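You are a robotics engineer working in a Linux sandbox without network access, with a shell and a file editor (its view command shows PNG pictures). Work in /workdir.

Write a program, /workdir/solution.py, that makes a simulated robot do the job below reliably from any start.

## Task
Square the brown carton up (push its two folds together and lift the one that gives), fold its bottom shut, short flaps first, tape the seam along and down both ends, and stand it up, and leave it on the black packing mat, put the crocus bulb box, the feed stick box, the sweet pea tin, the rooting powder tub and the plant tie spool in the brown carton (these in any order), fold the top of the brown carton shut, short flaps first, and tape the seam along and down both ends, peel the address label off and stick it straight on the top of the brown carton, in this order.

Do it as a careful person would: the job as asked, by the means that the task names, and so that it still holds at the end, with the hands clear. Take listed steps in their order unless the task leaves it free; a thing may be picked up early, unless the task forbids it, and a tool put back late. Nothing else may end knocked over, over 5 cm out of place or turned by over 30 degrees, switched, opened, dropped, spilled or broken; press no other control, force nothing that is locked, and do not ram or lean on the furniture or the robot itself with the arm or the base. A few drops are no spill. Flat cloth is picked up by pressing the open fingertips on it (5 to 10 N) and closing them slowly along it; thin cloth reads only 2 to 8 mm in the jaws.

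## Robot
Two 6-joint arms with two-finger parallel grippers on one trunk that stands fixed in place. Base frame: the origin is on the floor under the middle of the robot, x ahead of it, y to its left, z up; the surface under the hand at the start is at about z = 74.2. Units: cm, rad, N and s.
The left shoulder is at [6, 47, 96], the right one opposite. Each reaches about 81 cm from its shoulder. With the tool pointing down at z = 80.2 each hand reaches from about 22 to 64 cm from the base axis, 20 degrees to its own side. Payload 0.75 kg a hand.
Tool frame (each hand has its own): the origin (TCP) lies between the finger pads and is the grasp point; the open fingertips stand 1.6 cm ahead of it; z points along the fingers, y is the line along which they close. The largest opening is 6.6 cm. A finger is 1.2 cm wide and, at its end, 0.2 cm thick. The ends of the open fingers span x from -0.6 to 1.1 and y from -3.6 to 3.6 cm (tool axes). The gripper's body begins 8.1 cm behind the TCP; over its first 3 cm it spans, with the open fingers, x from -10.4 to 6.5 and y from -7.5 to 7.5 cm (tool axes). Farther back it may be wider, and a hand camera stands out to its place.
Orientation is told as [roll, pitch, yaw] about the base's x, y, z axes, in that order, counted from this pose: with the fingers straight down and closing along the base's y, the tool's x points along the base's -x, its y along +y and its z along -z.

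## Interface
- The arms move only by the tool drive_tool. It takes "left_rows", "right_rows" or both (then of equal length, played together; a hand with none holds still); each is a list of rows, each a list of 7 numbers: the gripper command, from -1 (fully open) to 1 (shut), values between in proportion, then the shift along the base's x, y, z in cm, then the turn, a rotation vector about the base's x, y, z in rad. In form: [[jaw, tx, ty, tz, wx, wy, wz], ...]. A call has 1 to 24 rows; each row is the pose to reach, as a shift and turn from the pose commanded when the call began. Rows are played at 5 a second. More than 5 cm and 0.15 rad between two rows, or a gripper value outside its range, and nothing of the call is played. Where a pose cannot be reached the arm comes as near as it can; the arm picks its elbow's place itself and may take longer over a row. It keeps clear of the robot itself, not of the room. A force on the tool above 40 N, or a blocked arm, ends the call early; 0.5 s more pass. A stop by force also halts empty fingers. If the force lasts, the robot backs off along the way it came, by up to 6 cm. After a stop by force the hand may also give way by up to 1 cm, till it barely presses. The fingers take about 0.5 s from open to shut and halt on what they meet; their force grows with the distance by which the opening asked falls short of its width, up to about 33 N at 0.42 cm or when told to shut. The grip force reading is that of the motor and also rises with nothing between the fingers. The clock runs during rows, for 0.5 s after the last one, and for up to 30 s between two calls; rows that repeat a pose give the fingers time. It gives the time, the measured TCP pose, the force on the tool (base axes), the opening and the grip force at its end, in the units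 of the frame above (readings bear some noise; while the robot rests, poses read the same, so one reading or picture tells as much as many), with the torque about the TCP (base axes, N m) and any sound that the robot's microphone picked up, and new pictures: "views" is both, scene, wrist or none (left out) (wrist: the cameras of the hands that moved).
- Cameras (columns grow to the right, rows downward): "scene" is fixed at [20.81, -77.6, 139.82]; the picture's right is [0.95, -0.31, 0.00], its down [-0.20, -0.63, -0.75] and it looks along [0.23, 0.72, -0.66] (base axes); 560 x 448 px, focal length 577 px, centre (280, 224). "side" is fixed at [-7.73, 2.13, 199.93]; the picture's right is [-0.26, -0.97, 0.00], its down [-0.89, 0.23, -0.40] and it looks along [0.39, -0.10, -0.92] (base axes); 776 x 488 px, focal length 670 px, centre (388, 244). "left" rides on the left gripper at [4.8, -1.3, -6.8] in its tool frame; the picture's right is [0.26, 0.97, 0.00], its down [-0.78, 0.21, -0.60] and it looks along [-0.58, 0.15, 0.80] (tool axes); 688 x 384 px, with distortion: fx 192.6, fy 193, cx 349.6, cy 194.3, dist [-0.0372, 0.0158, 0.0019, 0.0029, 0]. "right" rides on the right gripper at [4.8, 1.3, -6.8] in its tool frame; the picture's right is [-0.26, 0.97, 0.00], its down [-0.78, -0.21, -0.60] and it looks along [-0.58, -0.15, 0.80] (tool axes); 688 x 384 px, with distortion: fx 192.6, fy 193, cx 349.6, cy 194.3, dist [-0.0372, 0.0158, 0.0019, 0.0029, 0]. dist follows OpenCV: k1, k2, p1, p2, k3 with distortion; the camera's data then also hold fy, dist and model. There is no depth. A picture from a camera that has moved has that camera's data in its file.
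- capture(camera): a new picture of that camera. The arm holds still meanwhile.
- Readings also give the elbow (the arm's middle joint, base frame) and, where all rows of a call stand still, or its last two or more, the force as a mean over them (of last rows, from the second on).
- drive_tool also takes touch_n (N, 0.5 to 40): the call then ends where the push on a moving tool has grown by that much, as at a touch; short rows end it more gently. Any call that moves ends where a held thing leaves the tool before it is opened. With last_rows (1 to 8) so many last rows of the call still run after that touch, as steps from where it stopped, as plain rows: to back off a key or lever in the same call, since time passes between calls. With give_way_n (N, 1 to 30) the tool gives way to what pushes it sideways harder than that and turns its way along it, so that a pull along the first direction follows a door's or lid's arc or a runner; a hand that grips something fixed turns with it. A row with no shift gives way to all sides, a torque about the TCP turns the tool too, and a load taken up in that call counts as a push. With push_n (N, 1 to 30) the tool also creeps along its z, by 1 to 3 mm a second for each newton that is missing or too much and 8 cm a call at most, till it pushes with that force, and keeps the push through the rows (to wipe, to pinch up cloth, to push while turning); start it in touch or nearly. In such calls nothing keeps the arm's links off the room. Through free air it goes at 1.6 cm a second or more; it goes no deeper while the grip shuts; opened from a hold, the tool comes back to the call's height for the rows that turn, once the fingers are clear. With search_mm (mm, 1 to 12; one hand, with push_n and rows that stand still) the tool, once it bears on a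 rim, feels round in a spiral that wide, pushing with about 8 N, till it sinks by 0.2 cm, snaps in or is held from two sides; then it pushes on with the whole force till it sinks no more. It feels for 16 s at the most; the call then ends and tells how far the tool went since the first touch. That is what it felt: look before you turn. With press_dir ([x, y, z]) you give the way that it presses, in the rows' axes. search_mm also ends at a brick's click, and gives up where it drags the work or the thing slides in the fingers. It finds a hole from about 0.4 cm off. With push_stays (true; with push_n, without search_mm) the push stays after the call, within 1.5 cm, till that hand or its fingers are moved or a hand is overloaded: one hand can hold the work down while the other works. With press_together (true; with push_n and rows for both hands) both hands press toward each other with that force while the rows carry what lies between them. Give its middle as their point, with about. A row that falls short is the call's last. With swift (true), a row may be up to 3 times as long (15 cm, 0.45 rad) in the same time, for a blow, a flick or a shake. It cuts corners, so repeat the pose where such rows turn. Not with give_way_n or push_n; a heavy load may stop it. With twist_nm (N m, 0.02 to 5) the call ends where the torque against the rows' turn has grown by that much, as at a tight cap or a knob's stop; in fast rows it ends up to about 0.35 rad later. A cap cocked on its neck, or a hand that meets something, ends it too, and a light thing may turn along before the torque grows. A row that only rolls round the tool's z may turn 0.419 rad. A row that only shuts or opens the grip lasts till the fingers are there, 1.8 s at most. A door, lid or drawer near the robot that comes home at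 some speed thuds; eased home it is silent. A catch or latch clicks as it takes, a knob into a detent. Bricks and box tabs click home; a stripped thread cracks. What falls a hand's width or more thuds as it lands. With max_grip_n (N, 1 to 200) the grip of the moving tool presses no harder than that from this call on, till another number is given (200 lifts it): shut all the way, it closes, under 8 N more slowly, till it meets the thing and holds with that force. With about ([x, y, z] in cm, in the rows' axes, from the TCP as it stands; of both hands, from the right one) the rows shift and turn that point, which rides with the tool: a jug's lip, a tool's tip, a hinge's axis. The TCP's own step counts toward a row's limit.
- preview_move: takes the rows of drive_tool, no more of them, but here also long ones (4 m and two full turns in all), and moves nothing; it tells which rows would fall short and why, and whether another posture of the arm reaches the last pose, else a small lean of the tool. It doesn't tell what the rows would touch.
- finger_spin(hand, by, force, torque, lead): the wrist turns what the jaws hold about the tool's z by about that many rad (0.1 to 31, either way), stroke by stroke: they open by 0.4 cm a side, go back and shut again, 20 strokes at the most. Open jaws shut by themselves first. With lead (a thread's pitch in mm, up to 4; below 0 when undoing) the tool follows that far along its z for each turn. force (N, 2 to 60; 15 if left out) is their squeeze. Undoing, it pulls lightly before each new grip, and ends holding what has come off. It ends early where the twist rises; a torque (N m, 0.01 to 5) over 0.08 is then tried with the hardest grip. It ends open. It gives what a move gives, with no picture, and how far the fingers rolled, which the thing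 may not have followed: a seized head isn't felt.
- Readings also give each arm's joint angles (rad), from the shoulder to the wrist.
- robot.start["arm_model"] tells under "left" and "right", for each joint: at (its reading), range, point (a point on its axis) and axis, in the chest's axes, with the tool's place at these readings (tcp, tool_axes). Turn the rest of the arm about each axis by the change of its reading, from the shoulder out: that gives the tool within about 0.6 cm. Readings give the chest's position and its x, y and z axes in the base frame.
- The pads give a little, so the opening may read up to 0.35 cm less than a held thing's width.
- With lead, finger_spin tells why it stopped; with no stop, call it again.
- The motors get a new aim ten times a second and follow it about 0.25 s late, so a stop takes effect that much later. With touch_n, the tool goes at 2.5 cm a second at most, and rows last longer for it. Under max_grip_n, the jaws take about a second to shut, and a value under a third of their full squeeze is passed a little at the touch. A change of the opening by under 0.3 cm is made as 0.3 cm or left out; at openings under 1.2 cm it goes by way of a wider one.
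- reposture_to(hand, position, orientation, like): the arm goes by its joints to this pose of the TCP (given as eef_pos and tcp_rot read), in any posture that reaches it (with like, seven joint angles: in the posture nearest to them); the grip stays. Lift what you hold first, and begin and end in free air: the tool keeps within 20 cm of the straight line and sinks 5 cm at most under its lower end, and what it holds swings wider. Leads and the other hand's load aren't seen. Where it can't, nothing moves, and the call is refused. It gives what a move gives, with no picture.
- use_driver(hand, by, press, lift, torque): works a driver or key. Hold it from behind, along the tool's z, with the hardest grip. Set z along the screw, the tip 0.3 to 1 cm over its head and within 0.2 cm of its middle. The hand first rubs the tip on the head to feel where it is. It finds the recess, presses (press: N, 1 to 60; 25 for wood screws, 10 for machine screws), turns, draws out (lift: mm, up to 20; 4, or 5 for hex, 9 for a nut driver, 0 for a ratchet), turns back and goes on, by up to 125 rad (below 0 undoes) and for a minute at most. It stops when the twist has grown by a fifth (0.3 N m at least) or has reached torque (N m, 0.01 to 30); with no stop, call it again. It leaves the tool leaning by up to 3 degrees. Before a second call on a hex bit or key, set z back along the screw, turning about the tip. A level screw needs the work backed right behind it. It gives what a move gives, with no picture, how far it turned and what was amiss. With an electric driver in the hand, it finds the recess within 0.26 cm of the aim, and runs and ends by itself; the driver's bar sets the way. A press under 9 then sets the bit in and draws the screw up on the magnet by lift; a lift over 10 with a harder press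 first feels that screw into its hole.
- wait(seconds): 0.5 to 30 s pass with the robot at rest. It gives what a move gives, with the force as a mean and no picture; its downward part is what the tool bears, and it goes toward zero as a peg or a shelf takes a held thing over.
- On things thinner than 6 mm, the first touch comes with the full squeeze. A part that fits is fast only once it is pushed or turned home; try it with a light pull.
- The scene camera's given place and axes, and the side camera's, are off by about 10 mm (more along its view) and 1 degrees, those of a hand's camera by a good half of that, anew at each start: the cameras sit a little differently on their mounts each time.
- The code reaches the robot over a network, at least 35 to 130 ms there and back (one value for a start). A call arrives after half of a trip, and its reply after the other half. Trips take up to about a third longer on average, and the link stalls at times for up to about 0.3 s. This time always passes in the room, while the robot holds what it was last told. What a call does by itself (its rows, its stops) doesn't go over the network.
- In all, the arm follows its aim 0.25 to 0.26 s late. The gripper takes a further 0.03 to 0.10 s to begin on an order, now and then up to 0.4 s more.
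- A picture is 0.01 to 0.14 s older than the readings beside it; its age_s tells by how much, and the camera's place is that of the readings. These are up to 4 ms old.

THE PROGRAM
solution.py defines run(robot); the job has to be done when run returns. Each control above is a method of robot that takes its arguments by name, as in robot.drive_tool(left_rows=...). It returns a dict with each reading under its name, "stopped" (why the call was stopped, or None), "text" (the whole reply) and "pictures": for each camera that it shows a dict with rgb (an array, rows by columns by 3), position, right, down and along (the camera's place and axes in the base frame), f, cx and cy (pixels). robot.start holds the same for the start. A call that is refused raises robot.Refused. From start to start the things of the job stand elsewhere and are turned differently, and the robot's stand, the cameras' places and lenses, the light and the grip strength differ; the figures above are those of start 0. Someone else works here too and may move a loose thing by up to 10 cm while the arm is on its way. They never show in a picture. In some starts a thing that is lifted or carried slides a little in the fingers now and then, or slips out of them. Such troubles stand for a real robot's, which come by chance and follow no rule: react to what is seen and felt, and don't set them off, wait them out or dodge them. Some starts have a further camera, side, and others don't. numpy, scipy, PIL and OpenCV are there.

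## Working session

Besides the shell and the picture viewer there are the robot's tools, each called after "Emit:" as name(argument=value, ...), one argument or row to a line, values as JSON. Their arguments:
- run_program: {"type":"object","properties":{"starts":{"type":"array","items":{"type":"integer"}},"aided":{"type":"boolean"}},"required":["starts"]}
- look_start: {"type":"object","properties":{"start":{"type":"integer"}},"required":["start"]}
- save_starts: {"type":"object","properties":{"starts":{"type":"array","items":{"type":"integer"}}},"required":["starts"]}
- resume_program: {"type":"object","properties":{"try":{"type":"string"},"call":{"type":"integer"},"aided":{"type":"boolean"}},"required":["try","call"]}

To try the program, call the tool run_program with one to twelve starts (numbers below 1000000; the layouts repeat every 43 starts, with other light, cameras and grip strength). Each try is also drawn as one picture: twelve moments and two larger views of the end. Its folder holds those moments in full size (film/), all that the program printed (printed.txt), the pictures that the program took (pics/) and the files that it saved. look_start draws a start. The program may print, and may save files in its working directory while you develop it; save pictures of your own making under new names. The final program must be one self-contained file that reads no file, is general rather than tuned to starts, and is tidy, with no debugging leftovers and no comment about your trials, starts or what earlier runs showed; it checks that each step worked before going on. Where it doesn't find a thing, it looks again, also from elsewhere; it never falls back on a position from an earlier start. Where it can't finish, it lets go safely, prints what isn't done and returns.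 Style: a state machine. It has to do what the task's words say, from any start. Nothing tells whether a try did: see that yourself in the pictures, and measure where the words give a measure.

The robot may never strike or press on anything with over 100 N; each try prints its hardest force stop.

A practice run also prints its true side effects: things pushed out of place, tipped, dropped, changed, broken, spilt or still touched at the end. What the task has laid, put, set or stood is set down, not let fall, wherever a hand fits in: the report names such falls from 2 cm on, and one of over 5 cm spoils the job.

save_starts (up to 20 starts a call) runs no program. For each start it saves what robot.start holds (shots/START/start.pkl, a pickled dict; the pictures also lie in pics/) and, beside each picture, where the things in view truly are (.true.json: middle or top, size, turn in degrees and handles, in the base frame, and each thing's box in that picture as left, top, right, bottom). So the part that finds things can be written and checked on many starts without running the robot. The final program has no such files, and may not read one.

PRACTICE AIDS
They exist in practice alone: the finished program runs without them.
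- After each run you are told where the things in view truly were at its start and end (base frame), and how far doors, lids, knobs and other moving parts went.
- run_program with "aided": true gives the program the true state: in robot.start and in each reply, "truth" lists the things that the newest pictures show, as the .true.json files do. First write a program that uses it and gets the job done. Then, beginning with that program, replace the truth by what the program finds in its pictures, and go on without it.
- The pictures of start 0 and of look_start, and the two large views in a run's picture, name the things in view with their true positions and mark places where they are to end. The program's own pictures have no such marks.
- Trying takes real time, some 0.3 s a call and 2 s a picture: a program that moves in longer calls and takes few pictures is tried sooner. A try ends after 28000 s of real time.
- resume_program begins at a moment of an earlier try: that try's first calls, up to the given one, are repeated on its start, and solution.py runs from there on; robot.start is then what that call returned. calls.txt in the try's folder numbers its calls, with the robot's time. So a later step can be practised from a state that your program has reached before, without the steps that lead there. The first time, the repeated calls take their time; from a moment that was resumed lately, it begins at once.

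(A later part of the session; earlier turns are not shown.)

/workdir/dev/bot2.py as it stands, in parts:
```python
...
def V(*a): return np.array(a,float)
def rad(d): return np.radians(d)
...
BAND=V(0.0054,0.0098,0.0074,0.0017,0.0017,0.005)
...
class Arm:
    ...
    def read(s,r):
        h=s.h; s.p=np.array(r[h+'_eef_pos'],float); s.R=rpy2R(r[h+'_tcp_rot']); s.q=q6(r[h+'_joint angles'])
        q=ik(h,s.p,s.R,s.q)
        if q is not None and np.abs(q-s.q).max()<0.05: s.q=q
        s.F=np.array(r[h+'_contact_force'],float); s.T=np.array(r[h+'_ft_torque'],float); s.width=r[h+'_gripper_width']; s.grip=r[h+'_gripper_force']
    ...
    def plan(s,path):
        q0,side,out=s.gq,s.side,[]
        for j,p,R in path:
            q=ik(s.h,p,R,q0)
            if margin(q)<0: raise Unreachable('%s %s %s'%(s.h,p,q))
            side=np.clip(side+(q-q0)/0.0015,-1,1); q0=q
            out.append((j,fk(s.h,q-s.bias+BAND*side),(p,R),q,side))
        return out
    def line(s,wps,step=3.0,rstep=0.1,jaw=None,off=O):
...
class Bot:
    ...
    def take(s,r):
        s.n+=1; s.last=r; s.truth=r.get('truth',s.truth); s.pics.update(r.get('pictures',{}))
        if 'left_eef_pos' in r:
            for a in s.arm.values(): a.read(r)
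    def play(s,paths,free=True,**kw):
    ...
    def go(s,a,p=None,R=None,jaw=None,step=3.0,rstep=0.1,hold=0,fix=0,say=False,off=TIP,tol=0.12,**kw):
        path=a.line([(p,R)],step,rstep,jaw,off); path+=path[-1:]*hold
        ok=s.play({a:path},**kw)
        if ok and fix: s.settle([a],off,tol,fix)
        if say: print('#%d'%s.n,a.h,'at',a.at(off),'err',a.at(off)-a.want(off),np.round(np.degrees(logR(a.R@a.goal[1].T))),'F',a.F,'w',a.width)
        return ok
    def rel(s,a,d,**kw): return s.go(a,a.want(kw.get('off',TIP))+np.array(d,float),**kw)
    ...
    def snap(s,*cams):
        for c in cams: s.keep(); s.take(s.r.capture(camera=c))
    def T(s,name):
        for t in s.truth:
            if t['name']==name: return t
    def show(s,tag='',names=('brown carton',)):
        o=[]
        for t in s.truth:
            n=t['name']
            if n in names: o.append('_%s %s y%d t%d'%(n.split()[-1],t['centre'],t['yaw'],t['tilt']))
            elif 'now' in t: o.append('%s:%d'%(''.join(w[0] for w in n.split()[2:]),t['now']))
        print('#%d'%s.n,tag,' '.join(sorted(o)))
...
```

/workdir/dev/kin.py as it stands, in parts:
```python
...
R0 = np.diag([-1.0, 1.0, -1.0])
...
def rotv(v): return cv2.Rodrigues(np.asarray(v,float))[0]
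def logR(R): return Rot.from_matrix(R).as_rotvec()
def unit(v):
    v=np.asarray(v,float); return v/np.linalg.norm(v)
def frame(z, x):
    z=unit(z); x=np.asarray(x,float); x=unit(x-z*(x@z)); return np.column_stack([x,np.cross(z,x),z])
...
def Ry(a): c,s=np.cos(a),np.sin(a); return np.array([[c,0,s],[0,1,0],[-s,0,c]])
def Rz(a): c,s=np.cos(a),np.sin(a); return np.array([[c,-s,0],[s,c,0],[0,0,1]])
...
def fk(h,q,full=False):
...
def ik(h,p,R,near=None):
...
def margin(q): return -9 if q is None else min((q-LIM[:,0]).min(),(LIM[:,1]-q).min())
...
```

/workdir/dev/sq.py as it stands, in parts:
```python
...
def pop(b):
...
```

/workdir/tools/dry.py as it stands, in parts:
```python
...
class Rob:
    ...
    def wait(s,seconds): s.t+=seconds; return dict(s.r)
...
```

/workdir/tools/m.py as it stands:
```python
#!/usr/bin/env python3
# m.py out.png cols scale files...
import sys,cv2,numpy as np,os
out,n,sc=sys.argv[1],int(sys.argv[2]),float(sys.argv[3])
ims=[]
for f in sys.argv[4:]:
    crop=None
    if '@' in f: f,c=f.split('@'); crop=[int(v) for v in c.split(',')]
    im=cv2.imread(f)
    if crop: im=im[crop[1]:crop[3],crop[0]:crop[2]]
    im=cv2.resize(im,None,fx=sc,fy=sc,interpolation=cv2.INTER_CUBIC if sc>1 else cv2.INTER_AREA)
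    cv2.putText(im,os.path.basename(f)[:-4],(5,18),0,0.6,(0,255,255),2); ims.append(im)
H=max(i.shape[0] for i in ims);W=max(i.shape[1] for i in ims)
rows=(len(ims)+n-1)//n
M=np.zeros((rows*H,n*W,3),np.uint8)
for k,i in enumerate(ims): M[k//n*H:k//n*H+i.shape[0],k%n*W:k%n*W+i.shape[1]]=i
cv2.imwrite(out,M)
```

Emit:
resume_program(
  try="025_start21",
  call=35,
  aided=true,
)

```text
start 21: the program ran to its end; ended at 62 s after 23 calls; force stops 0; side effects: none; picture: runs/037_start21/film.png
truly, at the start (base frame, cm): brown carton middle [38.5, 0.5, 74.4], turned -90.0 degrees; black packing mat top [38.5, -7.0, 74.2], turned 90.0 degrees; crocus bulb box middle [33.4, 27.2, 76.0], turned -89.0 degrees; brown carton inside top [34.0, 0.5, 82.0], turned -90.0 degrees; feed stick box middle [42.5, 24.8, 75.2], turned -70.0 degrees; sweet pea tin middle [54.4, 19.2, 75.1], turned -37.0 degrees; rooting powder tub middle [56.6, 27.4, 76.0], turned -85.0 degrees; plant tie spool middle [56.5, 3.4, 76.0], turned 29.0 degrees; address label middle [61.5, -17.0, 81.5], turned -90.0 degrees; hanging planter middle [57.0, 41.0, 121.1], turned 90.0 degrees; brown carton front bottom flap middle [29.6, 0.5, 74.4], turned to 0.0 degrees (shut 90.0, open 0.0); brown carton back bottom flap middle [29.6, -14.5, 75.3], turned to 0.0 degrees (shut 90.0, open 0.0); brown carton left wall middle [38.5, 4.0, 75.0], turned to 2.0 degrees (shut 90.0, open 0.0); brown carton left bottom flap middle [30.0, 4.0, 75.0], turned to 0.0 degrees (shut 90.0, open 0.0); brown carton back wall middle [38.5, -14.5, 75.3], turned to 178.0 degrees (shut 90.0, open 0.0); brown carton left top flap middle [47.0, 4.0, 75.0], turned to 0.0 degrees (shut 90.0, open 0.0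)
truly, at the end (base frame, cm): brown carton middle [38.7, -0.1, 74.4], turned -91.0 degrees; crocus bulb box middle [33.4, 27.2, 76.0], turned -89.0 degrees; feed stick box middle [42.5, 24.8, 75.2], turned -70.0 degrees; sweet pea tin middle [54.4, 19.2, 75.1], turned -37.0 degrees; rooting powder tub middle [56.6, 27.4, 76.0], turned -85.0 degrees; plant tie spool middle [56.5, 3.4, 76.0], turned 29.0 degrees; address label middle [61.5, -17.0, 81.5], turned -90.0 degrees; brown carton right wall middle [38.5, -11.6, 82.1], turned to 87.2 degrees (shut 90.0, open 0.0); brown carton right top flap middle [47.0, -11.7, 82.0], turned to -0.0 degrees (shut 90.0, open 0.0); brown carton back wall middle [38.7, -0.8, 89.7], turned to 92.8 degrees (shut 90.0, open 0.0); brown carton right bottom flap middle [30.0, -11.5, 82.0], turned to -0.0 degrees (shut 90.0, open 0.0); brown carton back top flap middle [47.6, -0.9, 89.7], turned to 0.0 degrees (shut 90.0, open 0.0); brown carton back bottom flap middle [29.8, -0.6, 89.7], turned to 0.0 degrees (shut 90.0, open 0.0); brown carton left wall middle [38.9, 10.8, 82.1], turned to 87.2 degrees (shut 90.0, open 0.0); hanging planter middle [57.0, 41.0, 121.1], turned 90.0 degrees; brown carton left bottom flap middle [30.4, 10.9, 82.1], turned to 0.0 degrees (shut 90.0, open 0.0)
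truly, parts that move: brown carton front bottom flap turns from 90 (shut) to 0 (open) degrees: 0 at the start, 0 to 0.1 on the way, 0.1 at the end; brown carton back bottom flap turns from 90 (shut) to 0 (open) degrees: 0 at the start, 0 to 0 on the way, 0 at the end; brown carton left wall turns from 90 (shut) to 0 (open) degrees: 2 at the start, 2 to 135 on the way, 87.2 at the end; brown carton left bottom flap turns from 90 (shut) to 0 (open) degrees: 0 at the start, 0 to 0 on the way, 0 at the end; brown carton back wall turns from 90 (shut) to 0 (open) degrees: 178 at the start, 45 to 178 on the way, 92.8 at the end; brown carton left top flap turns from 90 (shut) to 0 (open) degrees: 0 at the start, 0 to 0 on the way, 0 at the end; brown carton back top flap turns from 90 (shut) to 0 (open) degrees: 0 at the start, 0 to 0 on the way, 0 at the end; brown carton right top flap turns from 90 (shut) to 0 (open) degrees: -0 at the start, -0 to -0 on the way, -0 at the end
37 92 94.6 [39.4, 0.7, 74.7] 2 [ 0.55 -0.12 -0.07] [-6.2 -8.7  3. ]
38 92 95.9 [39.4, 0.7, 74.7] 2 [ 0.56  0.23 -0.1 ] [ 5.1  4.7 12. ]
39 92 96.6 [39.4, 0.7, 74.7] 2 [ 0.59  0.38 -0.12] [ 2.3  2.8 13.6]
40 92 97.4 [39.4, 0.7, 74.7] 2 [ 0.58  0.58 -0.1 ] [ 5.   5.2 16.1]
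44 92 95.8 [39.4, 0.7, 74.4] 0 [ 0.57  0.63 -0.11] [ 3.5  3.1 16.9]
45 100 103.0 [39.4, 0.7, 74.4] 0 [ 0.58  0.38 -0.19] [-3.9 -4.5 10. ]
46 110 112.6 [39.4, 0.7, 74.4] 0 [ 0.63  0.24 -0.27] [-2.3 -4.4  6. ]
47 120 124.5 [39.0, 0.3, 74.4] 0 [ 0.27  0.21 -0.61] [-5.2 -8.6  4.1]
48 130 135.0 [38.8, 0.1, 74.4] 0 [ 0.14 -0.06 -0.83] [ -6.9 -11.2   2.4]
49 142 135.0 [39.6, 1.8, 74.4] 0 [ 0.93 -0.46  1.35] [ -7.1 -15.7  19.3]
51 130 135.0 [38.6, 0.3, 74.4] 0 [-0.07  0.19 -0.86] [ 9.6 14.3  3. ]
52 120 126.1 [38.5, 0.0, 74.4] 0 [-0.26  0.26 -0.82] [ 7.9 12.8  1.5]
53 110 115.7 [38.6, -0.1, 74.4] 0 [-0.15  0.28 -0.56] [ 8.3 11.9  1.1]
54 100 104.9 [38.7, -0.1, 74.4] 0 [ 0.02  0.14 -0.26] [ 8.8  9.8 -0.6]
55 90 87.3 [38.7, -0.1, 74.4] 0 [ 0.31 -0.8   2.62] [ 8.   9.4 -0.4]
58 90 87.2 [38.7, -0.1, 74.4] 0 [  0.57 -11.92   8.18] [6.  6.6 0.7]
```

```bash
cd /workdir; cat > dev/e19.py <<'EOF'
def main(b):
    L,R=b.L,b.R
    b.snap('side')
    w=V(*b.T('brown carton back wall')['centre']); Rc=Rz(rad(-1))
    R1=Rc@frame(X,-Y); g=w+Rc@V(-5.4,0,0)
    b.go(R,V(24,-25,100),R1,off=O,jaw=-0.2)
    b.go(R,g+Rc@V(-10.5,0,1.5),off=O); b.go(R,g+Rc@V(-9.5,0,0),off=O,fix=1); b.snap('right'); b.go(R,g,off=O,step=2,fix=1,say=1)
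    b.go(R,jaw=1,hold=2,free=False,say=1); b.snap('right')
    R2=frame(-Z,-X)
    b.play({R:R.line([(g+V(0,0,6),None),(V(34,-8,101),Rc@Ry(rad(35))@frame(X,-Y)),(V(39,-15,101),R2),(V(39,-15,94),R2)],2.5)}); b.snap('scene','side'); b.show()
    b.go(R,V(39,-15,92.8),off=O,fix=1); b.show(); b.go(R,V(39,-15,92.2),off=O,free=False,say=1); b.show()
    b.go(R,jaw=0,hold=2,free=False); b.rel(R,12*Z); b.snap('scene','side','right'); b.show()
EOF
./mk -r 037 58 dev/sq.py dev/e19.py; python3 tools/dry.py 21
```

```text
ok t=25
```

Emit:
resume_program(
  try="037_start21",
  call=58,
  aided=true,
)

```text
start 21: the program ran to its end; ended at 72 s after 8 calls; force stops 0; side effects: none; picture: runs/038_start21/film.png
truly, at the start (base frame, cm): brown carton middle [38.5, 0.5, 74.4], turned -90.0 degrees; black packing mat top [38.5, -7.0, 74.2], turned 90.0 degrees; crocus bulb box middle [33.4, 27.2, 76.0], turned -89.0 degrees; brown carton inside top [34.0, 0.5, 82.0], turned -90.0 degrees; feed stick box middle [42.5, 24.8, 75.2], turned -70.0 degrees; sweet pea tin middle [54.4, 19.2, 75.1], turned -37.0 degrees; rooting powder tub middle [56.6, 27.4, 76.0], turned -85.0 degrees; plant tie spool middle [56.5, 3.4, 76.0], turned 29.0 degrees; address label middle [61.5, -17.0, 81.5], turned -90.0 degrees; hanging planter middle [57.0, 41.0, 121.1], turned 90.0 degrees; brown carton front bottom flap middle [29.6, 0.5, 74.4], turned to 0.0 degrees (shut 90.0, open 0.0); brown carton back bottom flap middle [29.6, -14.5, 75.3], turned to 0.0 degrees (shut 90.0, open 0.0); brown carton left wall middle [38.5, 4.0, 75.0], turned to 2.0 degrees (shut 90.0, open 0.0); brown carton left bottom flap middle [30.0, 4.0, 75.0], turned to 0.0 degrees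 (shut 90.0, open 0.0); brown carton back wall middle [38.5, -14.5, 75.3], turned to 178.0 degrees (shut 90.0, open 0.0); brown carton left top flap middle [47.0, 4.0, 75.0], turned to 0.0 degrees (shut 90.0, open 0.0)
truly, at the end (base frame, cm): brown carton middle [38.7, -0.1, 74.4], turned -91.0 degrees; black packing mat top [38.5, -7.0, 74.2], turned 90.0 degrees; crocus bulb box middle [33.4, 27.2, 76.0], turned -89.0 degrees; brown carton inside top [34.3, 0.0, 82.0], turned -91.0 degrees; feed stick box middle [42.5, 24.8, 75.2], turned -70.0 degrees; sweet pea tin middle [54.4, 19.2, 75.1], turned -37.0 degrees; rooting powder tub middle [56.6, 27.4, 76.0], turned -85.0 degrees; plant tie spool middle [56.5, 3.4, 76.0], turned 29.0 degrees; address label middle [61.5, -17.0, 81.5], turned -90.0 degrees; brown carton back bottom flap middle [29.8, -0.6, 89.7], turned to 0.0 degrees (shut 90.0, open 0.0); brown carton right bottom flap middle [30.0, -11.5, 82.0], turned to -0.0 degrees (shut 90.0, open 0.0); brown carton back wall middle [38.7, -0.8, 89.7], turned to 92.8 degrees (shut 90.0, open 0.0); brown carton front bottom flap middle [29.8, 0.1, 74.4], turned to 0.1 degrees (shut 90.0, open 0.0); brown carton left bottom flap middle [30.4, 10.9, 82.1], turned to 0.0 degrees (shut 90.0, open 0.0); brown carton right wall middle [38.5, -11.6, 82.1], turned to 87.2 degrees (shut 90.0, open 0.0); brown carton left wall middle [38.9, 10.8, 82.1], turned to 87.2 degrees (shut 90.0, open 0.0)
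truly, parts that move: brown carton front bottom flap turns from 90 (shut) to 0 (open) degrees: 0 at the start, 0 to 0.1 on the way, 0.1 at the end; brown carton back bottom flap turns from 90 (shut) to 0 (open) degrees: 0 at the start, 0 to 0 on the way, 0 at the end; brown carton left wall turns from 90 (shut) to 0 (open) degrees: 2 at the start, 2 to 135 on the way, 87.2 at the end; brown carton left bottom flap turns from 90 (shut) to 0 (open) degrees: 0 at the start, 0 to 0 on the way, 0 at the end; brown carton back wall turns from 90 (shut) to 0 (open) degrees: 178 at the start, 45 to 178 on the way, 92.8 at the end; brown carton left top flap turns from 90 (shut) to 0 (open) degrees: 0 at the start, 0 to 0 on the way, 0 at the end; brown carton back top flap turns from 90 (shut) to 0 (open) degrees: 0 at the start, 0 to 0 on the way, 0 at the end; brown carton right top flap turns from 90 (shut) to 0 (open) degrees: -0 at the start, -0 to -0 on the way, -0 at the end
  ++ 61 {'right hand out of reach, approached as far as the arm can': "row 8 (row 8: the arm would meet the robot's body; short by 0.5 cm and 0.0 rad)"}
  ++ 62 {'right hand out of reach, approached as far as the arm can': "row 1 (row 1: the arm would meet the robot's body; short by 3.6 cm and 0.017 rad)"}
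  ++ 63 {'right hand out of reach, approached as far as the arm can': "row 1 (row 1: the arm would meet the robot's body; short by 3.1 cm and 0.017 rad)"}
  ++ 65 {'right hand out of reach, approached as far as the arm can': "row 1 (row 1: the arm would meet the robot's body; short by 3.9 cm and 0.017 rad)"}
(-9.5,0,0),off=O,fix=1); b.snap('right'); b.go(R,g,off=O,step=2,fix=1,say=1)
                                                                                              ~~~~^^^^^^^^^^^^^^^^^^^^^^^^^^^^^^
  File "solution.py", line 151, in go
    if ok and fix: s.settle([a],off,tol,fix)
                   ~~~~~~~~^^^^^^^^^^^^^^^^^
  File "solution.py", line 147, in settle
    s.play({a:[(a.jaw,*a.goal)] for a in todo},**kw)
    ~~~~~~^^^^^^^^^^^^^^^^^^^^^^^^^^^^^^^^^^^^^^^^^^
  File "solution.py", line 123, in play
    s.keep(); s.take(s.r.drive_tool(**rows,**opts)); why=s.last['stopped']
                     ~~~~~~~~~~~~~~^^^^^^^^^^^^^^^
    return self._answer()
           ~~~~~~~~~~~~^^
Refused: row 1 steps farther than a row can; nothing moved
```

```bash
cd /workdir; P=$(ls -d runs/* | tail -1)/pics; python3 tools/m.py tmp/a.png 3 0.8 $(ls $P/*_right.png | tail -3)  $(ls $P/*_scene.png | tail -2) $(ls $P/*_side.png | tail -1)
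```

```text
ls: cannot access 'runs/038_start21/pics/*_scene.png': No such file or directory
```

View /workdir/tmp/a.png

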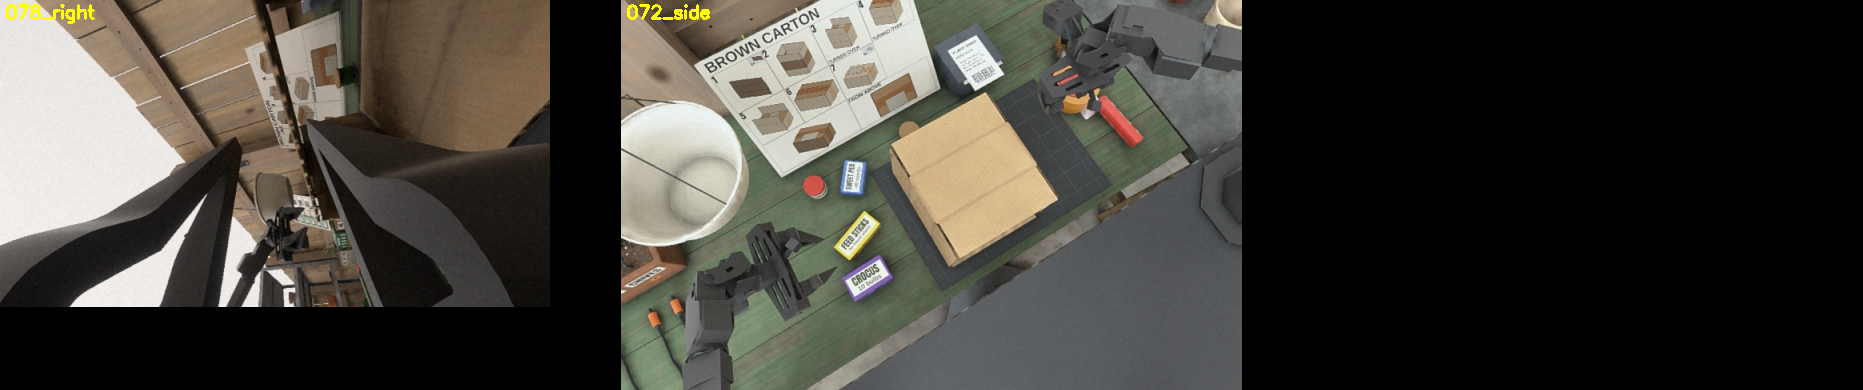

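```bash
cd /workdir; cat > dev/e20.py <<'EOF'
def main(b):
    L,R=b.L,b.R
    b.go(R,V(36,-25,104),frame(X,-Y),off=O,jaw=-0.2)
    first=[1]
    def ok(p,Rt):
        r=b.r.preview_move(right_rows=[[-0.2,*map(float,V(p[0],p[1],104)-R.aim[0]),*map(float,logR(Rt@R.aim[1].T))],[-0.2,*map(float,p-R.aim[0]),*map(float,logR(Rt@R.aim[1].T))]])
        if first: print(r['text'][:400]); first.pop()
        t=r['text']; return 'short by' not in t, t
    for pitch,y in ((0,-1),(0,-15),(15,-1)):
        o=[]
        for x in (22,24,26,28,30,32,34):
            lo,hi=82,98
            for k in range(5):
                m=(lo+hi)/2; good,t=ok(V(x,y,m),Ry(rad(pitch))@frame(X,-Y))
                if good: hi=m
                else: lo=m; bad=t
            o.append((x,hi))
        print(pitch,y,o)
    print(bad[:500])
EOF
./mk -r 037 58 dev/sq.py dev/e20.py
```

```text
(no output)
```

Emit:
resume_program(
  try="037_start21",
  call=58,
  aided=true,
)

```text
start 21: the program ran to its end; ended at 82 s after 106 calls; force stops 0; side effects: none; picture: runs/039_start21/film.png
truly, at the start (base frame, cm): brown carton middle [38.5, 0.5, 74.4], turned -90.0 degrees; black packing mat top [38.5, -7.0, 74.2], turned 90.0 degrees; crocus bulb box middle [33.4, 27.2, 76.0], turned -89.0 degrees; brown carton inside top [34.0, 0.5, 82.0], turned -90.0 degrees; feed stick box middle [42.5, 24.8, 75.2], turned -70.0 degrees; sweet pea tin middle [54.4, 19.2, 75.1], turned -37.0 degrees; rooting powder tub middle [56.6, 27.4, 76.0], turned -85.0 degrees; plant tie spool middle [56.5, 3.4, 76.0], turned 29.0 degrees; address label middle [61.5, -17.0, 81.5], turned -90.0 degrees; hanging planter middle [57.0, 41.0, 121.1], turned 90.0 degrees; brown carton front bottom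 flap middle [29.6, 0.5, 74.4], turned to 0.0 degrees (shut 90.0, open 0.0); brown carton back bottom flap middle [29.6, -14.5, 75.3], turned to 0.0 degrees (shut 90.0, open 0.0); brown carton left wall middle [38.5, 4.0, 75.0], turned to 2.0 degrees (shut 90.0, open 0.0); brown carton left bottom flap middle [30.0, 4.0, 75.0], turned to 0.0 degrees (shut 90.0, open 0.0); brown carton back wall middle [38.5, -14.5, 75.3], turned to 178.0 degrees (shut 90.0, open 0.0); brown carton left top flap middle [47.0, 4.0, 75.0], turned to 0.0 degrees (shut 90.0, open 0.0)
truly, at the end (base frame, cm): brown carton middle [38.7, -0.1, 74.4], turned -91.0 degrees; crocus bulb box middle [33.4, 27.2, 76.0], turned -89.0 degrees; feed stick box middle [42.5, 24.8, 75.2], turned -70.0 degrees; sweet pea tin middle [54.4, 19.2, 75.1], turned -37.0 degrees; rooting powder tub middle [56.6, 27.4, 76.0], turned -85.0 degrees; plant tie spool middle [56.5, 3.4, 76.0], turned 29.0 degrees; address label middle [61.5, -17.0, 81.5], turned -90.0 degrees; hanging planter middle [57.0, 41.0, 121.1], turned 90.0 degrees; brown carton left wall middle [38.9, 10.8, 82.1], turned to 87.2 degrees (shut 90.0, open 0.0); brown carton left bottom flap middle [30.4, 10.9, 82.1], turned to 0.0 degrees (shut 90.0, open 0.0); brown carton left top flap middle [47.4, 10.6, 82.1], turned to 0.0 degrees (shut 90.0, open 0.0); brown carton right wall middle [38.5, -11.6, 82.1], turned to 87.2 degrees (shut 90.0, open 0.0); brown carton right bottom flap middle [30.0, -11.5, 82.0], turned to -0.0 degrees (shut 90.0, open 0.0); brown carton back wall middle [38.7, -0.8, 89.7], turned to 92.8 degrees (shut 90.0, open 0.0); brown carton right top flap middle [47.0, -11.7, 82.0], turned to -0.0 degrees (shut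 90.0, open 0.0); brown carton back bottom flap middle [29.8, -0.6, 89.7], turned to 0.0 degrees (shut 90.0, open 0.0)
truly, parts that move: brown carton front bottom flap turns from 90 (shut) to 0 (open) degrees: 0 at the start, 0 to 0 on the way, 0 at the end; brown carton back bottom flap turns from 90 (shut) to 0 (open) degrees: 0 at the start, 0 to 0 on the way, 0 at the end; brown carton left wall turns from 90 (shut) to 0 (open) degrees: 2 at the start, 2 to 87.2 on the way, 87.2 at the end; brown carton left bottom flap turns from 90 (shut) to 0 (open) degrees: 0 at the start, 0 to 0 on the way, 0 at the end; brown carton back wall turns from 90 (shut) to 0 (open) degrees: 178 at the start, 92.8 to 178 on the way, 92.8 at the end; brown carton left top flap turns from 90 (shut) to 0 (open) degrees: 0 at the start, 0 to 0 on the way, 0 at the end; brown carton right wall turns from 90 (shut) to 0 (open) degrees: 87.2 at the start, 87.2 to 87.2 on the way, 87.2 at the end; brown carton right top flap turns from 90 (shut) to 0 (open) degrees: -0 at the start, -0 to -0 on the way, -0 at the end
every row is in reach
0 -1 [(22, 90.0), (24, 90.0), (26, 90.0), (28, 86.5), (30, 86.5), (32, 86.5), (34, 86.0)]
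0 -15 [(22, 90.0), (24, 90.0), (26, 90.0), (28, 86.0), (30, 86.0), (32, 86.0), (34, 86.0)]
15 -1 [(22, 87.5), (24, 87.5), (26, 87.5), (28, 87.5), (30, 82.5), (32, 82.5), (34, 82.5)]
right hand would fall short: row 2 (row 2: the arm would meet the robot's body; short by 0.4 cm and 0.0 rad; no clear posture reaches the last pose from here; it does with the tool turned by [0.0, -0.262, 0.0] rad about the base axes)
```

```bash
cd /workdir; cat > tools/st.py <<'EOF'
import sys,pickle,glob,numpy as np
np.set_printoptions(suppress=True,precision=2,linewidth=200)
S=pickle.load(open(glob.glob('/workdir/runs/%s*'%sys.argv[1])[0]+'/states.pkl','rb'))
for n in map(int,sys.argv[3:]):
    a=pickle.loads(S[n])[1][sys.argv[2]]; print(n,a['p'],'goal',a['goal'][0],'aim',a['aim'][0],'q',a['q'],'bias',a['bias']*100)
EOF
python3 tools/st.py 038 right 58 60 61 62; python3 tools/st.py 039 right 59; cp runs/038_start21/film/11*.png tmp/a.png
```

```text
58 [ 39.6  -18.97  99.61] goal [ 39.   -19.09  99.49] aim [ 39.61 -19.12  99.81] q [0.67 0.23 1.49 0.05 1.35 0.68] bias [-0.5  -0.63  0.92  0.71 -0.42 -0.17]
60 [ 23.88 -24.71 100.75] goal [ 24. -25. 100.] aim [ 23.76 -24.61  99.88] q [ 1.66 -0.01  2.56 -1.48  1.6   0.97] bias [ 0.08 -5.66  0.43  0.45 -2.64 -6.59]
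61 [22.95 -4.43 90.6 ] goal [22.8  -0.52 91.2 ] aim [23.08 -1.06 88.92] q [ 1.64  0.74  1.75 -1.51  1.62  0.9 ] bias [  0.36 -12.73  19.74   0.93  -3.3    4.73]
62 [22.97 -4.36 90.62] goal [23.8  -0.54 89.7 ] aim [24.08  2.3  87.89] q [ 1.64  0.74  1.74 -1.5   1.62  0.9 ] bias [  2.71 -23.13  39.1    2.95  -2.29  13.07]
59 [ 35.87 -24.67 104.67] goal [ 36. -25. 104.] aim [ 36.01 -24.95 104.36] q [ 1.15 -0.1   2.46 -1.87  1.24  0.82] bias [-0.14 -4.88 -0.33  3.25 -5.47 -6.25]
```

View /workdir/tmp/a.png

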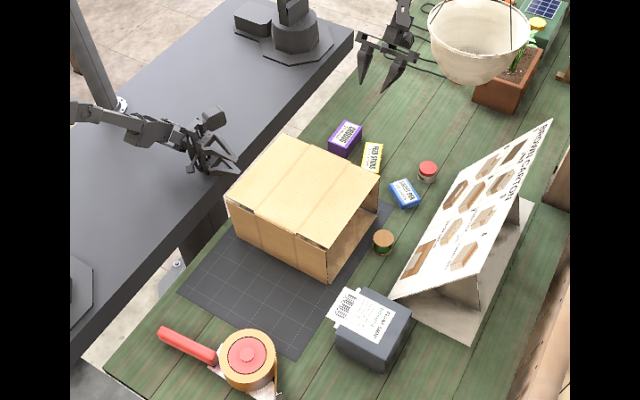

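```bash
cd /workdir; cat > dev/e20.py <<'EOF'
def main(b):
    L,R=b.L,b.R
    def raw(a): return 100*(a.q-ik(a.h,*a.aim,a.q)-(-BAND*a.side))
    for p,Rt in ((V(24,-25,100),frame(X,-Y)),(V(26,-3,95),frame(X,-Y)),(V(39,-15,101),frame(-Z,-X)),(V(40,-10,100),frame(Y,Z+X)),(V(40,-30,100),frame(Y,Z-X)),(V(50,-10,100),frame(-Z,-X))):
        b.go(R,p,Rt,off=O,jaw=-0.2); print(b.last['clock'],R.q,raw(R))
        for i in range(2):
            b.take(b.r.wait(seconds=0.6)); print('    ',raw(R))
        R.bias=raw(R)/100; R.gq=R.q.copy()
EOF
./mk -r 037 58 dev/sq.py dev/e20.py; python3 tools/dry.py
```

```text
Traceback (most recent call last):
  File "/workdir/solution.py", line 222, in run
    try: main(b)
         ~~~~^^^
  File "/workdir/solution.py", line 210, in main
    b.go(R,p,Rt,off=O,jaw=-0.2); print(b.last['clock'],R.q,raw(R))
    ~~~~^^^^^^^^^^^^^^^^^^^^^^^
  File "/workdir/solution.py", line 150, in go
    ok=s.play({a:path},**kw)
  File "/workdir/solution.py", line 118, in play
    plans={a:a.plan(v+v[-1:]*(n-len(v))) for a,v in paths.items()}
             ~~~~~~^^^^^^^^^^^^^^^^^^^^^
  File "/workdir/solution.py", line 92, in plan
    if margin(q)<0: raise Unreachable('%s %s %s'%(s.h,p,q))
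                    ^^^^^^^^^^^^^^^^^^^^^^^^^^^^^^^^^^^^^^^
sol.Unreachable: right [ 49.44 -11.11 100.  ] None

 t=28
```

Emit:
resume_program(
  try="037_start21",
  call=58,
  aided=true,
)

```text
start 21: the program ran to its end; ended at 97 s after 16 calls; force stops 0; side effects: none; picture: runs/040_start21/film.png
truly, at the start (base frame, cm): brown carton middle [38.5, 0.5, 74.4], turned -90.0 degrees; black packing mat top [38.5, -7.0, 74.2], turned 90.0 degrees; crocus bulb box middle [33.4, 27.2, 76.0], turned -89.0 degrees; brown carton inside top [34.0, 0.5, 82.0], turned -90.0 degrees; feed stick box middle [42.5, 24.8, 75.2], turned -70.0 degrees; sweet pea tin middle [54.4, 19.2, 75.1], turned -37.0 degrees; rooting powder tub middle [56.6, 27.4, 76.0], turned -85.0 degrees; plant tie spool middle [56.5, 3.4, 76.0], turned 29.0 degrees; address label middle [61.5, -17.0, 81.5], turned -90.0 degrees; hanging planter middle [57.0, 41.0, 121.1], turned 90.0 degrees; brown carton front bottom flap middle [29.6, 0.5, 74.4], turned to 0.0 degrees (shut 90.0, open 0.0); brown carton back bottom flap middle [29.6, -14.5, 75.3], turned to 0.0 degrees (shut 90.0, open 0.0); brown carton left wall middle [38.5, 4.0, 75.0], turned to 2.0 degrees (shut 90.0, open 0.0); brown carton left bottom flap middle [30.0, 4.0, 75.0], turned to 0.0 degrees (shut 90.0, open 0.0); brown carton back wall middle [38.5, -14.5, 75.3], turned to 178.0 degrees (shut 90.0, open 0.0); brown carton left top flap middle [47.0, 4.0, 75.0], turned to 0.0 degrees (shut 90.0, open 0.0)
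truly, at the end (base frame, cm): brown carton middle [38.7, -0.1, 74.4], turned -91.0 degrees; crocus bulb box middle [33.4, 27.2, 76.0], turned -89.0 degrees; feed stick box middle [42.5, 24.8, 75.2], turned -70.0 degrees; sweet pea tin middle [54.4, 19.2, 75.1], turned -37.0 degrees; rooting powder tub middle [56.6, 27.4, 76.0], turned -85.0 degrees; plant tie spool middle [56.5, 3.4, 76.0], turned 29.0 degrees; address label middle [61.5, -17.0, 81.5], turned -90.0 degrees; hanging planter middle [57.0, 41.0, 121.1], turned 90.0 degrees; brown carton left wall middle [38.9, 10.8, 82.1], turned to 87.2 degrees (shut 90.0, open 0.0); red tape gun middle [42.9, -35.8, 76.9], turned 5.0 degrees; brown carton left bottom flap middle [30.4, 10.9, 82.1], turned to 0.0 degrees (shut 90.0, open 0.0); brown carton left top flap middle [47.4, 10.6, 82.1], turned to 0.0 degrees (shut 90.0, open 0.0); brown carton right wall middle [38.5, -11.6, 82.1], turned to 87.2 degrees (shut 90.0, open 0.0); brown carton right top flap middle [47.0, -11.7, 82.0], turned to -0.0 degrees (shut 90.0, open 0.0); brown carton right bottom flap middle [30.0, -11.5, 82.0], turned to -0.0 degrees (shut 90.0, open 0.0); brown carton back wall middle [38.7, -0.8, 89.7], turned to 92.8 degrees (shut 90.0, open 0.0)
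truly, parts that move: brown carton front bottom flap turns from 90 (shut) to 0 (open) degrees: 0 at the start, 0 to 0.1 on the way, 0.1 at the end; brown carton back bottom flap turns from 90 (shut) to 0 (open) degrees: 0 at the start, 0 to 0 on the way, 0 at the end; brown carton left wall turns from 90 (shut) to 0 (open) degrees: 2 at the start, 2 to 87.2 on the way, 87.2 at the end; brown carton left bottom flap turns from 90 (shut) to 0 (open) degrees: 0 at the start, 0 to 0 on the way, 0 at the end; brown carton back wall turns from 90 (shut) to 0 (open) degrees: 178 at the start, 92.8 to 178 on the way, 92.8 at the end; brown carton left top flap turns from 90 (shut) to 0 (open) degrees: 0 at the start, 0 to 0 on the way, 0 at the end; brown carton right wall turns from 90 (shut) to 0 (open) degrees: 87.2 at the start, 87.2 to 87.2 on the way, 87.2 at the end; brown carton right top flap turns from 90 (shut) to 0 (open) degrees: -0 at the start, -0 to -0 on the way, -0 at the end
67.0 [ 1.67 -0.02  2.57 -1.49  1.6   0.97] [ 0.23 -5.64  0.35  0.63 -2.37 -6.74]
     [ 0.31 -5.59  0.59  0.36 -2.21 -6.67]
     [ 0.31 -5.58  0.64  0.37 -2.22 -6.61]
71.7 [ 1.57  0.68  1.74 -1.57  1.57  0.83] [ 0.26 -2.6   3.18  0.77 -2.76 -2.09]
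     [ 0.15 -2.4   2.75  0.69 -2.84 -2.22]
     [ 0.12 -2.38  2.7   0.67 -2.85 -2.25]
79.0 [ 0.77  0.37  1.23 -0.    1.57  0.79] [-0.34 -0.46  0.57  0.18  0.26 -0.43]
     [-0.42 -0.51  0.37  0.82  0.43 -0.52]
     [-0.37 -0.54  0.31  0.68  0.37 -0.47]
88.2 [0.47 0.38 1.97 1.87 1.2  1.56] [ 0.04 -2.35  0.12 -4.18 -4.41  5.45]
     [ 0.07 -2.38  0.24 -3.82 -4.47  5.45]
     [ 0.09 -2.42  0.32 -3.79 -4.48  5.41]
94.6 [-0.09  0.31  2.15  1.56  1.66 -0.11] [-0.1  -2.12  2.6   2.22 -1.13  2.18]
     [-0.12 -2.02  2.63  2.3  -1.01  1.86]
     [-0.15 -2.    2.54  2.29 -1.    1.93]
Traceback (most recent call last):
  File "solution.py", line 222, in run
    try: main(b)
         ~~~~^^^
  File "solution.py", line 210, in main
    b.go(R,p,Rt,off=O,jaw=-0.2); print(b.last['clock'],R.q,raw(R))
    ~~~~^^^^^^^^^^^^^^^^^^^^^^^
  File "solution.py", line 150, in go
    ok=s.play({a:path},**kw)
  File "solution.py", line 118, in play
    plans={a:a.plan(v+v[-1:]*(n-len(v))) for a,v in paths.items()}
             ~~~~~~^^^^^^^^^^^^^^^^^^^^^
  File "solution.py", line 92, in plan
    if margin(q)<0: raise Unreachable('%s %s %s'%(s.h,p,q))
                    ^^^^^^^^^^^^^^^^^^^^^^^^^^^^^^^^^^^^^^^
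<run_path>.Unreachable: right [ 49.44 -11.11 100.  ] None
```

```bash
cd /workdir; cat > tools/fitb.py <<'EOF'
import sys,pickle,glob,numpy as np
exec(open('/workdir/dev/kin.py').read())
from scipy.optimize import least_squares
np.set_printoptions(suppress=True,precision=2,linewidth=200)
BAND=np.array([0.0054,0.0098,0.0074,0.0017,0.0017,0.005])
def collect(h,runs,lim={}):
    D={}
    for r in runs:
        try: S=pickle.load(open(glob.glob('/workdir/runs/%03d*'%r)[0]+'/states.pkl','rb'))
        except Exception: continue
        for n in sorted(S):
            a=pickle.loads(S[n])[1][h]
            if n==0: a0=a
            if n and n<=lim.get(r,999) and np.abs(a['gq']-a['q']).max()<1e-9: D[tuple(np.round(a['aim'][0],3))]=(r,n,a)
    return list(D.values())
def grav(h,q):
    p,F,ax,pt=fk(h,q,True); g=np.array([0,0,-1.]); w=pt[3]
    tq=lambda c,k:np.array([np.cross(c-pt[j],g)@ax[j] if j<k else 0 for j in range(6)])
    return np.array([tq(pt[2],2),tq(w,3),tq(w+10*F[:,2],6),tq(w+10*F[:,0],6)])/30
if __name__=='__main__':
  for h in ('right','left'):
    D=collect(h,[25,33,35,36,37,38,39,40],{33:5 if h=='right' else 99,35:0 if h=='right' else 99,36:0 if h=='right' else 99,38:60})
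    print(h,len(D))
    def res(x,full=False):
        o=[]
        for r,n,a in D:
            q=ik(h,a['aim'][0]+x[:3],a['aim'][1]@rotv(x[3:6]/100),a['q']); G=grav(h,a['q'])
            o.append(100*(a['q']-q+BAND*a['side'])-(x[6:10]@G)*np.array([1,1,1,x[10],x[10],x[10]]))
        return np.array(o) if full else np.ravel(o)
    x=np.zeros(11); x[10]=3; print(np.std(res(x,1),0))
    s=least_squares(res,x,loss='soft_l1',f_scale=0.3); print(s.x,np.std(res(s.x,1),0))
    for (r,n,a),e in zip(D,res(s.x,1)):
        if np.abs(e).max()>0.6: print(r,n,a['q'],e)
EOF
python3 tools/fitb.py; python3 -c "
import pickle
for s in range(0,40):
    try: d=pickle.load(open('/workdir/shots/%d/start.pkl'%s,'rb'))
    except: continue
    if s in (21,) or max(map(abs,d['left_tcp_rot']+d['right_tcp_rot']))>0.04: print(s,d['left_eef_pos'],d['left_tcp_rot'],d['right_eef_pos'],d['right_tcp_rot'])
"
```

```text
right 22
[0.52 1.4  1.11 1.74 1.7  2.7 ]
[   -0.04    -0.03     1.09    -2.41    -1.25     0.21     0.73     1.04     0.       0.   32424.29] [0.19 0.21 0.25 0.49 0.3  0.65]
25 2 [0.51 0.36 2.02 0.36 0.67 0.25] [ 0.23  0.11 -0.21 -1.06 -0.37  1.46]
25 18 [0.52 0.46 2.01 0.39 0.59 0.2 ] [ 0.22  0.18  0.3   0.43  0.27 -0.91]
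25 19 [0.52 0.46 2.   0.38 0.59 0.22] [ 0.05  0.12 -0.11 -0.85  0.21  1.4 ]
25 21 [0.53 0.47 1.99 0.39 0.59 0.22] [-0.3  -0.1   0.42  0.58 -0.13 -0.84]
25 22 [0.54 0.47 1.98 0.38 0.59 0.24] [-0.47 -0.15  0.54  0.95 -0.29 -0.95]
33 2 [0.26 0.09 2.08 0.02 0.97 0.17] [ 0.21 -0.18  0.27 -0.17 -0.35  0.63]
33 3 [0.27 0.32 2.15 0.01 0.67 0.17] [-0.17 -0.24 -0.08  0.11  0.35  0.67]
33 4 [ 0.28  0.33  2.15 -0.01  0.67  0.19] [ 0.36 -0.07  0.1  -0.73  0.13  1.01]
40 67 [0.77 0.37 1.23 0.   1.57 0.79] [-0.03 -0.33 -0.51  0.01  0.67 -0.33]
40 71 [0.47 0.38 1.97 1.87 1.2  1.56] [-0.09  0.06 -0.33 -0.93 -0.14  0.36]
left 12
[0.39 0.69 0.83 2.49 1.58 2.04]
[ 0.15 -0.09  0.78  1.56 -1.57 -0.02  0.26 -0.06  0.96  0.19  2.66] [0.29 0.3  0.32 0.5  0.26 0.42]
25 2 [0.71 0.54 1.77 0.35 0.68 2.03] [-0.18 -0.11  0.23  0.5  -0.09 -0.74]
25 15 [0.7  0.62 1.77 0.44 0.59 1.93] [-0.61  0.06 -0.31  0.01  0.11 -0.11]
25 16 [0.7  0.62 1.77 0.44 0.59 1.93] [-0.86  0.06 -0.25  0.09  0.08  0.05]
33 23 [0.72 0.8  1.39 0.98 0.66 1.58] [ 0.03 -0.43  0.25 -1.22  0.42  0.38]
36 36 [0.71 0.81 1.38 1.05 0.66 1.53] [-0.08  0.67 -0.59 -0.75  0.03  0.85]
36 37 [0.19 0.68 1.85 1.44 1.41 0.57] [-0.26 -0.    0.69  0.45 -0.03 -0.33]
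37 43 [0.51 0.49 2.03 1.2  0.59 1.06] [ 0.06  0.48  0.08  0.65 -0.72 -0.58]
21 [35.62, 21.85, 100.42] [0.014, 0.018, -0.003] [28.35, -5.28, 104.82] [-0.019, 0.013, 0.007]
```

```bash
cd /workdir; cat > dev/e21.py <<'EOF'
def main(b):
    rng=np.random.default_rng(5); log=[]
    for a in (b.L,b.R): a.aim=(a.p+0.9*Z,R0); a.gq=ik(a.h,*a.aim,a.q); a.goal=a.aim
    log0={a.h:(a.p,a.R,a.q) for a in (b.L,b.R)}
    b.play({b.L:b.L.line([(V(30,18,102),R0)]),b.R:b.R.line([(V(32,-22,102),R0)])},free=False)
    for k in range(22):
        paths={}
        for a,s in ((b.L,1),(b.R,-1)):
            while True:
                p=V(rng.uniform(26,46),s*rng.uniform(13,24 if s>0 else 45),rng.uniform(97,110) if s<0 else rng.uniform(90,104))
                tilt=rad(rng.uniform(0,92)); az=rad(rng.uniform(-10,110))
                z=V(np.sin(tilt)*np.cos(az),-s*np.sin(tilt)*np.sin(az),-np.cos(tilt))
                Rt=rotv(unit(np.cross(-Z,z))*tilt)@R0@Rz(rad(rng.uniform(-100,100)))
                try:
                    path=a.line([(p,Rt)],4,0.12); pl=a.plan(path)
                    if min(margin(v[3]) for v in pl)>0.15 and min(abs(v[3][4]) for v in pl)>0.35 and len(path)<24: break
                except Unreachable: pass
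            paths[a]=path
        b.play(paths,free=False)
        log.append({a.h:(a.aim,a.q,a.side,a.F,a.T) for a in (b.L,b.R)})
    pickle.dump((log0,log),open('log.pkl','wb'))
EOF
./mk dev/e21.py; python3 tools/dry.py 21
```

```text
ok t=77
```

Emit:
run_program(
  starts=[21,0],
  aided=true,
)

```text
start 21: the program ran to its end; ended at 78 s after 23 calls; force stops 0; side effects: none; picture: runs/041_start21/film.png
truly, at the start (base frame, cm): brown carton middle [38.5, 0.5, 74.4], turned -90.0 degrees; black packing mat top [38.5, -7.0, 74.2], turned 90.0 degrees; crocus bulb box middle [33.4, 27.2, 76.0], turned -89.0 degrees; brown carton inside top [34.0, 0.5, 82.0], turned -90.0 degrees; feed stick box middle [42.5, 24.8, 75.2], turned -70.0 degrees; sweet pea tin middle [54.4, 19.2, 75.1], turned -37.0 degrees; rooting powder tub middle [56.6, 27.4, 76.0], turned -85.0 degrees; plant tie spool middle [56.5, 3.4, 76.0], turned 29.0 degrees; address label middle [61.5, -17.0, 81.5], turned -90.0 degrees; hanging planter middle [57.0, 41.0, 121.1], turned 90.0 degrees; brown carton front bottom flap middle [29.6, 0.5, 74.4], turned to 0.0 degrees (shut 90.0, open 0.0); brown carton back bottom flap middle [29.6, -14.5, 75.3], turned to 0.0 degrees (shut 90.0, open 0.0); brown carton left wall middle [38.5, 4.0, 75.0], turned to 2.0 degrees (shut 90.0, open 0.0); brown carton left bottom flap middle [30.0, 4.0, 75.0], turned to 0.0 degrees (shut 90.0, open 0.0); brown carton back wall middle [38.5, -14.5, 75.3], turned to 178.0 degrees (shut 90.0, open 0.0); brown carton left top flap middle [47.0, 4.0, 75.0], turned to 0.0 degrees (shut 90.0, open 0.0)
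truly, at the end (base frame, cm): brown carton middle [38.5, 0.5, 74.4], turned -90.0 degrees; black packing mat top [38.5, -7.0, 74.2], turned 90.0 degrees; crocus bulb box middle [33.4, 27.2, 76.0], turned -89.0 degrees; brown carton inside top [34.0, 0.5, 82.0], turned -90.0 degrees; feed stick box middle [42.5, 24.8, 75.2], turned -70.0 degrees; sweet pea tin middle [54.4, 19.2, 75.1], turned -37.0 degrees; rooting powder tub middle [56.6, 27.4, 76.0], turned -85.0 degrees; plant tie spool middle [56.5, 3.4, 76.0], turned 29.0 degrees; address label middle [61.5, -17.0, 81.5], turned -90.0 degrees; brown carton left bottom flap middle [30.0, 4.0, 75.0], turned to 0.0 degrees (shut 90.0, open 0.0); brown carton left wall middle [38.5, 4.0, 75.0], turned to 2.0 degrees (shut 90.0, open 0.0); brown carton front bottom flap middle [29.6, 0.5, 74.4], turned to 0.0 degrees (shut 90.0, open 0.0); brown carton left top flap middle [47.0, 4.0, 75.0], turned to 0.0 degrees (shut 90.0, open 0.0); brown carton front top flap middle [47.4, 0.5, 74.4], turned to 0.0 degrees (shut 90.0, open 0.0); brown carton back bottom flap middle [29.6, -14.5, 75.3], turned to 0.0 degrees (shut 90.0, open 0.0); brown carton back wall middle [38.5, -14.5, 75.3], turned to 178.0 degrees (shut 90.0, open 0.0)
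truly, parts that move: brown carton front bottom flap turns from 90 (shut) to 0 (open) degrees: 0 at the start, 0 to 0 on the way, 0 at the end; brown carton back bottom flap turns from 90 (shut) to 0 (open) degrees: 0 at the start, 0 to 0 on the way, 0 at the end; brown carton left wall turns from 90 (shut) to 0 (open) degrees: 2 at the start, 2 to 2 on the way, 2 at the end; brown carton left bottom flap turns from 90 (shut) to 0 (open) degrees: 0 at the start, 0 to 0 on the way, 0 at the end; brown carton back wall turns from 90 (shut) to 0 (open) degrees: 178 at the start, 178 to 178 on the way, 178 at the end; brown carton left top flap turns from 90 (shut) to 0 (open) degrees: 0 at the start, 0 to 0 on the way, 0 at the end; brown carton back top flap turns from 90 (shut) to 0 (open) degrees: 0 at the start, 0 to 0 on the way, 0 at the end; brown carton front top flap turns from 90 (shut) to 0 (open) degrees: 0 at the start, 0 to 0 on the way, 0 at the end

start 0: the program ran to its end; ended at 78 s after 23 calls; force stops 0; side effects: hanging planter was pushed out of place; picture: runs/041_start0/film.png
truly, at the start (base frame, cm): brown carton middle [38.5, -14.5, 74.4], turned -90.0 degrees; black packing mat top [38.5, -22.0, 74.2], turned 90.0 degrees; crocus bulb box middle [30.7, 15.2, 76.0], turned -66.0 degrees; brown carton inside top [34.0, -14.5, 82.0], turned -90.0 degrees; feed stick box middle [43.2, 7.0, 75.2], turned 80.0 degrees; sweet pea tin middle [52.8, 13.8, 75.1], turned -177.0 degrees; rooting powder tub middle [55.6, 5.7, 76.0], turned -179.0 degrees; plant tie spool middle [54.8, -19.5, 76.2], turned -24.0 degrees; address label middle [61.5, -32.0, 81.5], turned -90.0 degrees; hanging planter middle [57.0,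 26.0, 121.1], turned 90.0 degrees; brown carton back wall middle [38.5, -29.5, 75.3], turned to 178.0 degrees (shut 90.0, open 0.0); brown carton back bottom flap middle [29.6, -29.5, 75.3], turned to 0.0 degrees (shut 90.0, open 0.0); brown carton left wall middle [38.5, -11.0, 75.0], turned to 2.0 degrees (shut 90.0, open 0.0); brown carton front bottom flap middle [29.6, -14.5, 74.4], turned to 0.0 degrees (shut 90.0, open 0.0); brown carton left bottom flap middle [30.0, -11.0, 75.0], turned to 0.0 degrees (shut 90.0, open 0.0); brown carton right wall middle [38.5, -33.0, 74.6], turned to 2.0 degrees (shut 90.0, open 0.0)
truly, at the end (base frame, cm): brown carton middle [38.5, -14.5, 74.4], turned -90.0 degrees; black packing mat top [38.5, -22.0, 74.2], turned 90.0 degrees; crocus bulb box middle [30.7, 15.2, 76.0], turned -66.0 degrees; brown carton inside top [34.0, -14.5, 82.0], turned -90.0 degrees; feed stick box middle [43.2, 7.0, 75.2], turned 80.0 degrees; sweet pea tin middle [52.8, 13.8, 75.1], turned -177.0 degrees; rooting powder tub middle [55.6, 5.7, 76.0], turned -179.0 degrees; plant tie spool middle [54.8, -19.5, 76.2], turned -24.0 degrees; address label middle [61.5, -32.0, 81.5], turned -90.0 degrees; brown carton left bottom flap middle [30.0, -11.0, 75.0], turned to 0.0 degrees (shut 90.0, open 0.0); brown carton front bottom flap middle [29.6, -14.5, 74.4], turned to 0.0 degrees (shut 90.0, open 0.0); brown carton left wall middle [38.5, -11.0, 75.0], turned to 2.0 degrees (shut 90.0, open 0.0); brown carton back bottom flap middle [29.6, -29.5, 75.3], turned to 0.0 degrees (shut 90.0, open 0.0); brown carton back wall middle [38.5, -29.5, 75.3], turned to 178.0 degrees (shut 90.0, open 0.0); brown carton right bottom flap middle [30.0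, -33.0, 74.6], turned to -0.0 degrees (shut 90.0, open 0.0); brown carton left top flap middle [47.0, -11.0, 75.0], turned to 0.0 degrees (shut 90.0, open 0.0)
truly, parts that move: brown carton back wall turns from 90 (shut) to 0 (open) degrees: 178 at the start, 178 to 178 on the way, 178 at the end; brown carton back bottom flap turns from 90 (shut) to 0 (open) degrees: 0 at the start, 0 to 0 on the way, 0 at the end; brown carton left wall turns from 90 (shut) to 0 (open) degrees: 2 at the start, 2 to 2 on the way, 2 at the end; brown carton front bottom flap turns from 90 (shut) to 0 (open) degrees: 0 at the start, 0 to 0 on the way, 0 at the end; brown carton left bottom flap turns from 90 (shut) to 0 (open) degrees: 0 at the start, 0 to 0 on the way, 0 at the end; brown carton right wall turns from 90 (shut) to 0 (open) degrees: 2 at the start, 2 to 2 on the way, 2 at the end; brown carton right bottom flap turns from 90 (shut) to 0 (open) degrees: -0 at the start, -0 to -0 on the way, -0 at the end; brown carton right top flap turns from 90 (shut) to 0 (open) degrees: -0 at the start, -0 to -0 on the way, -0 at the end
```

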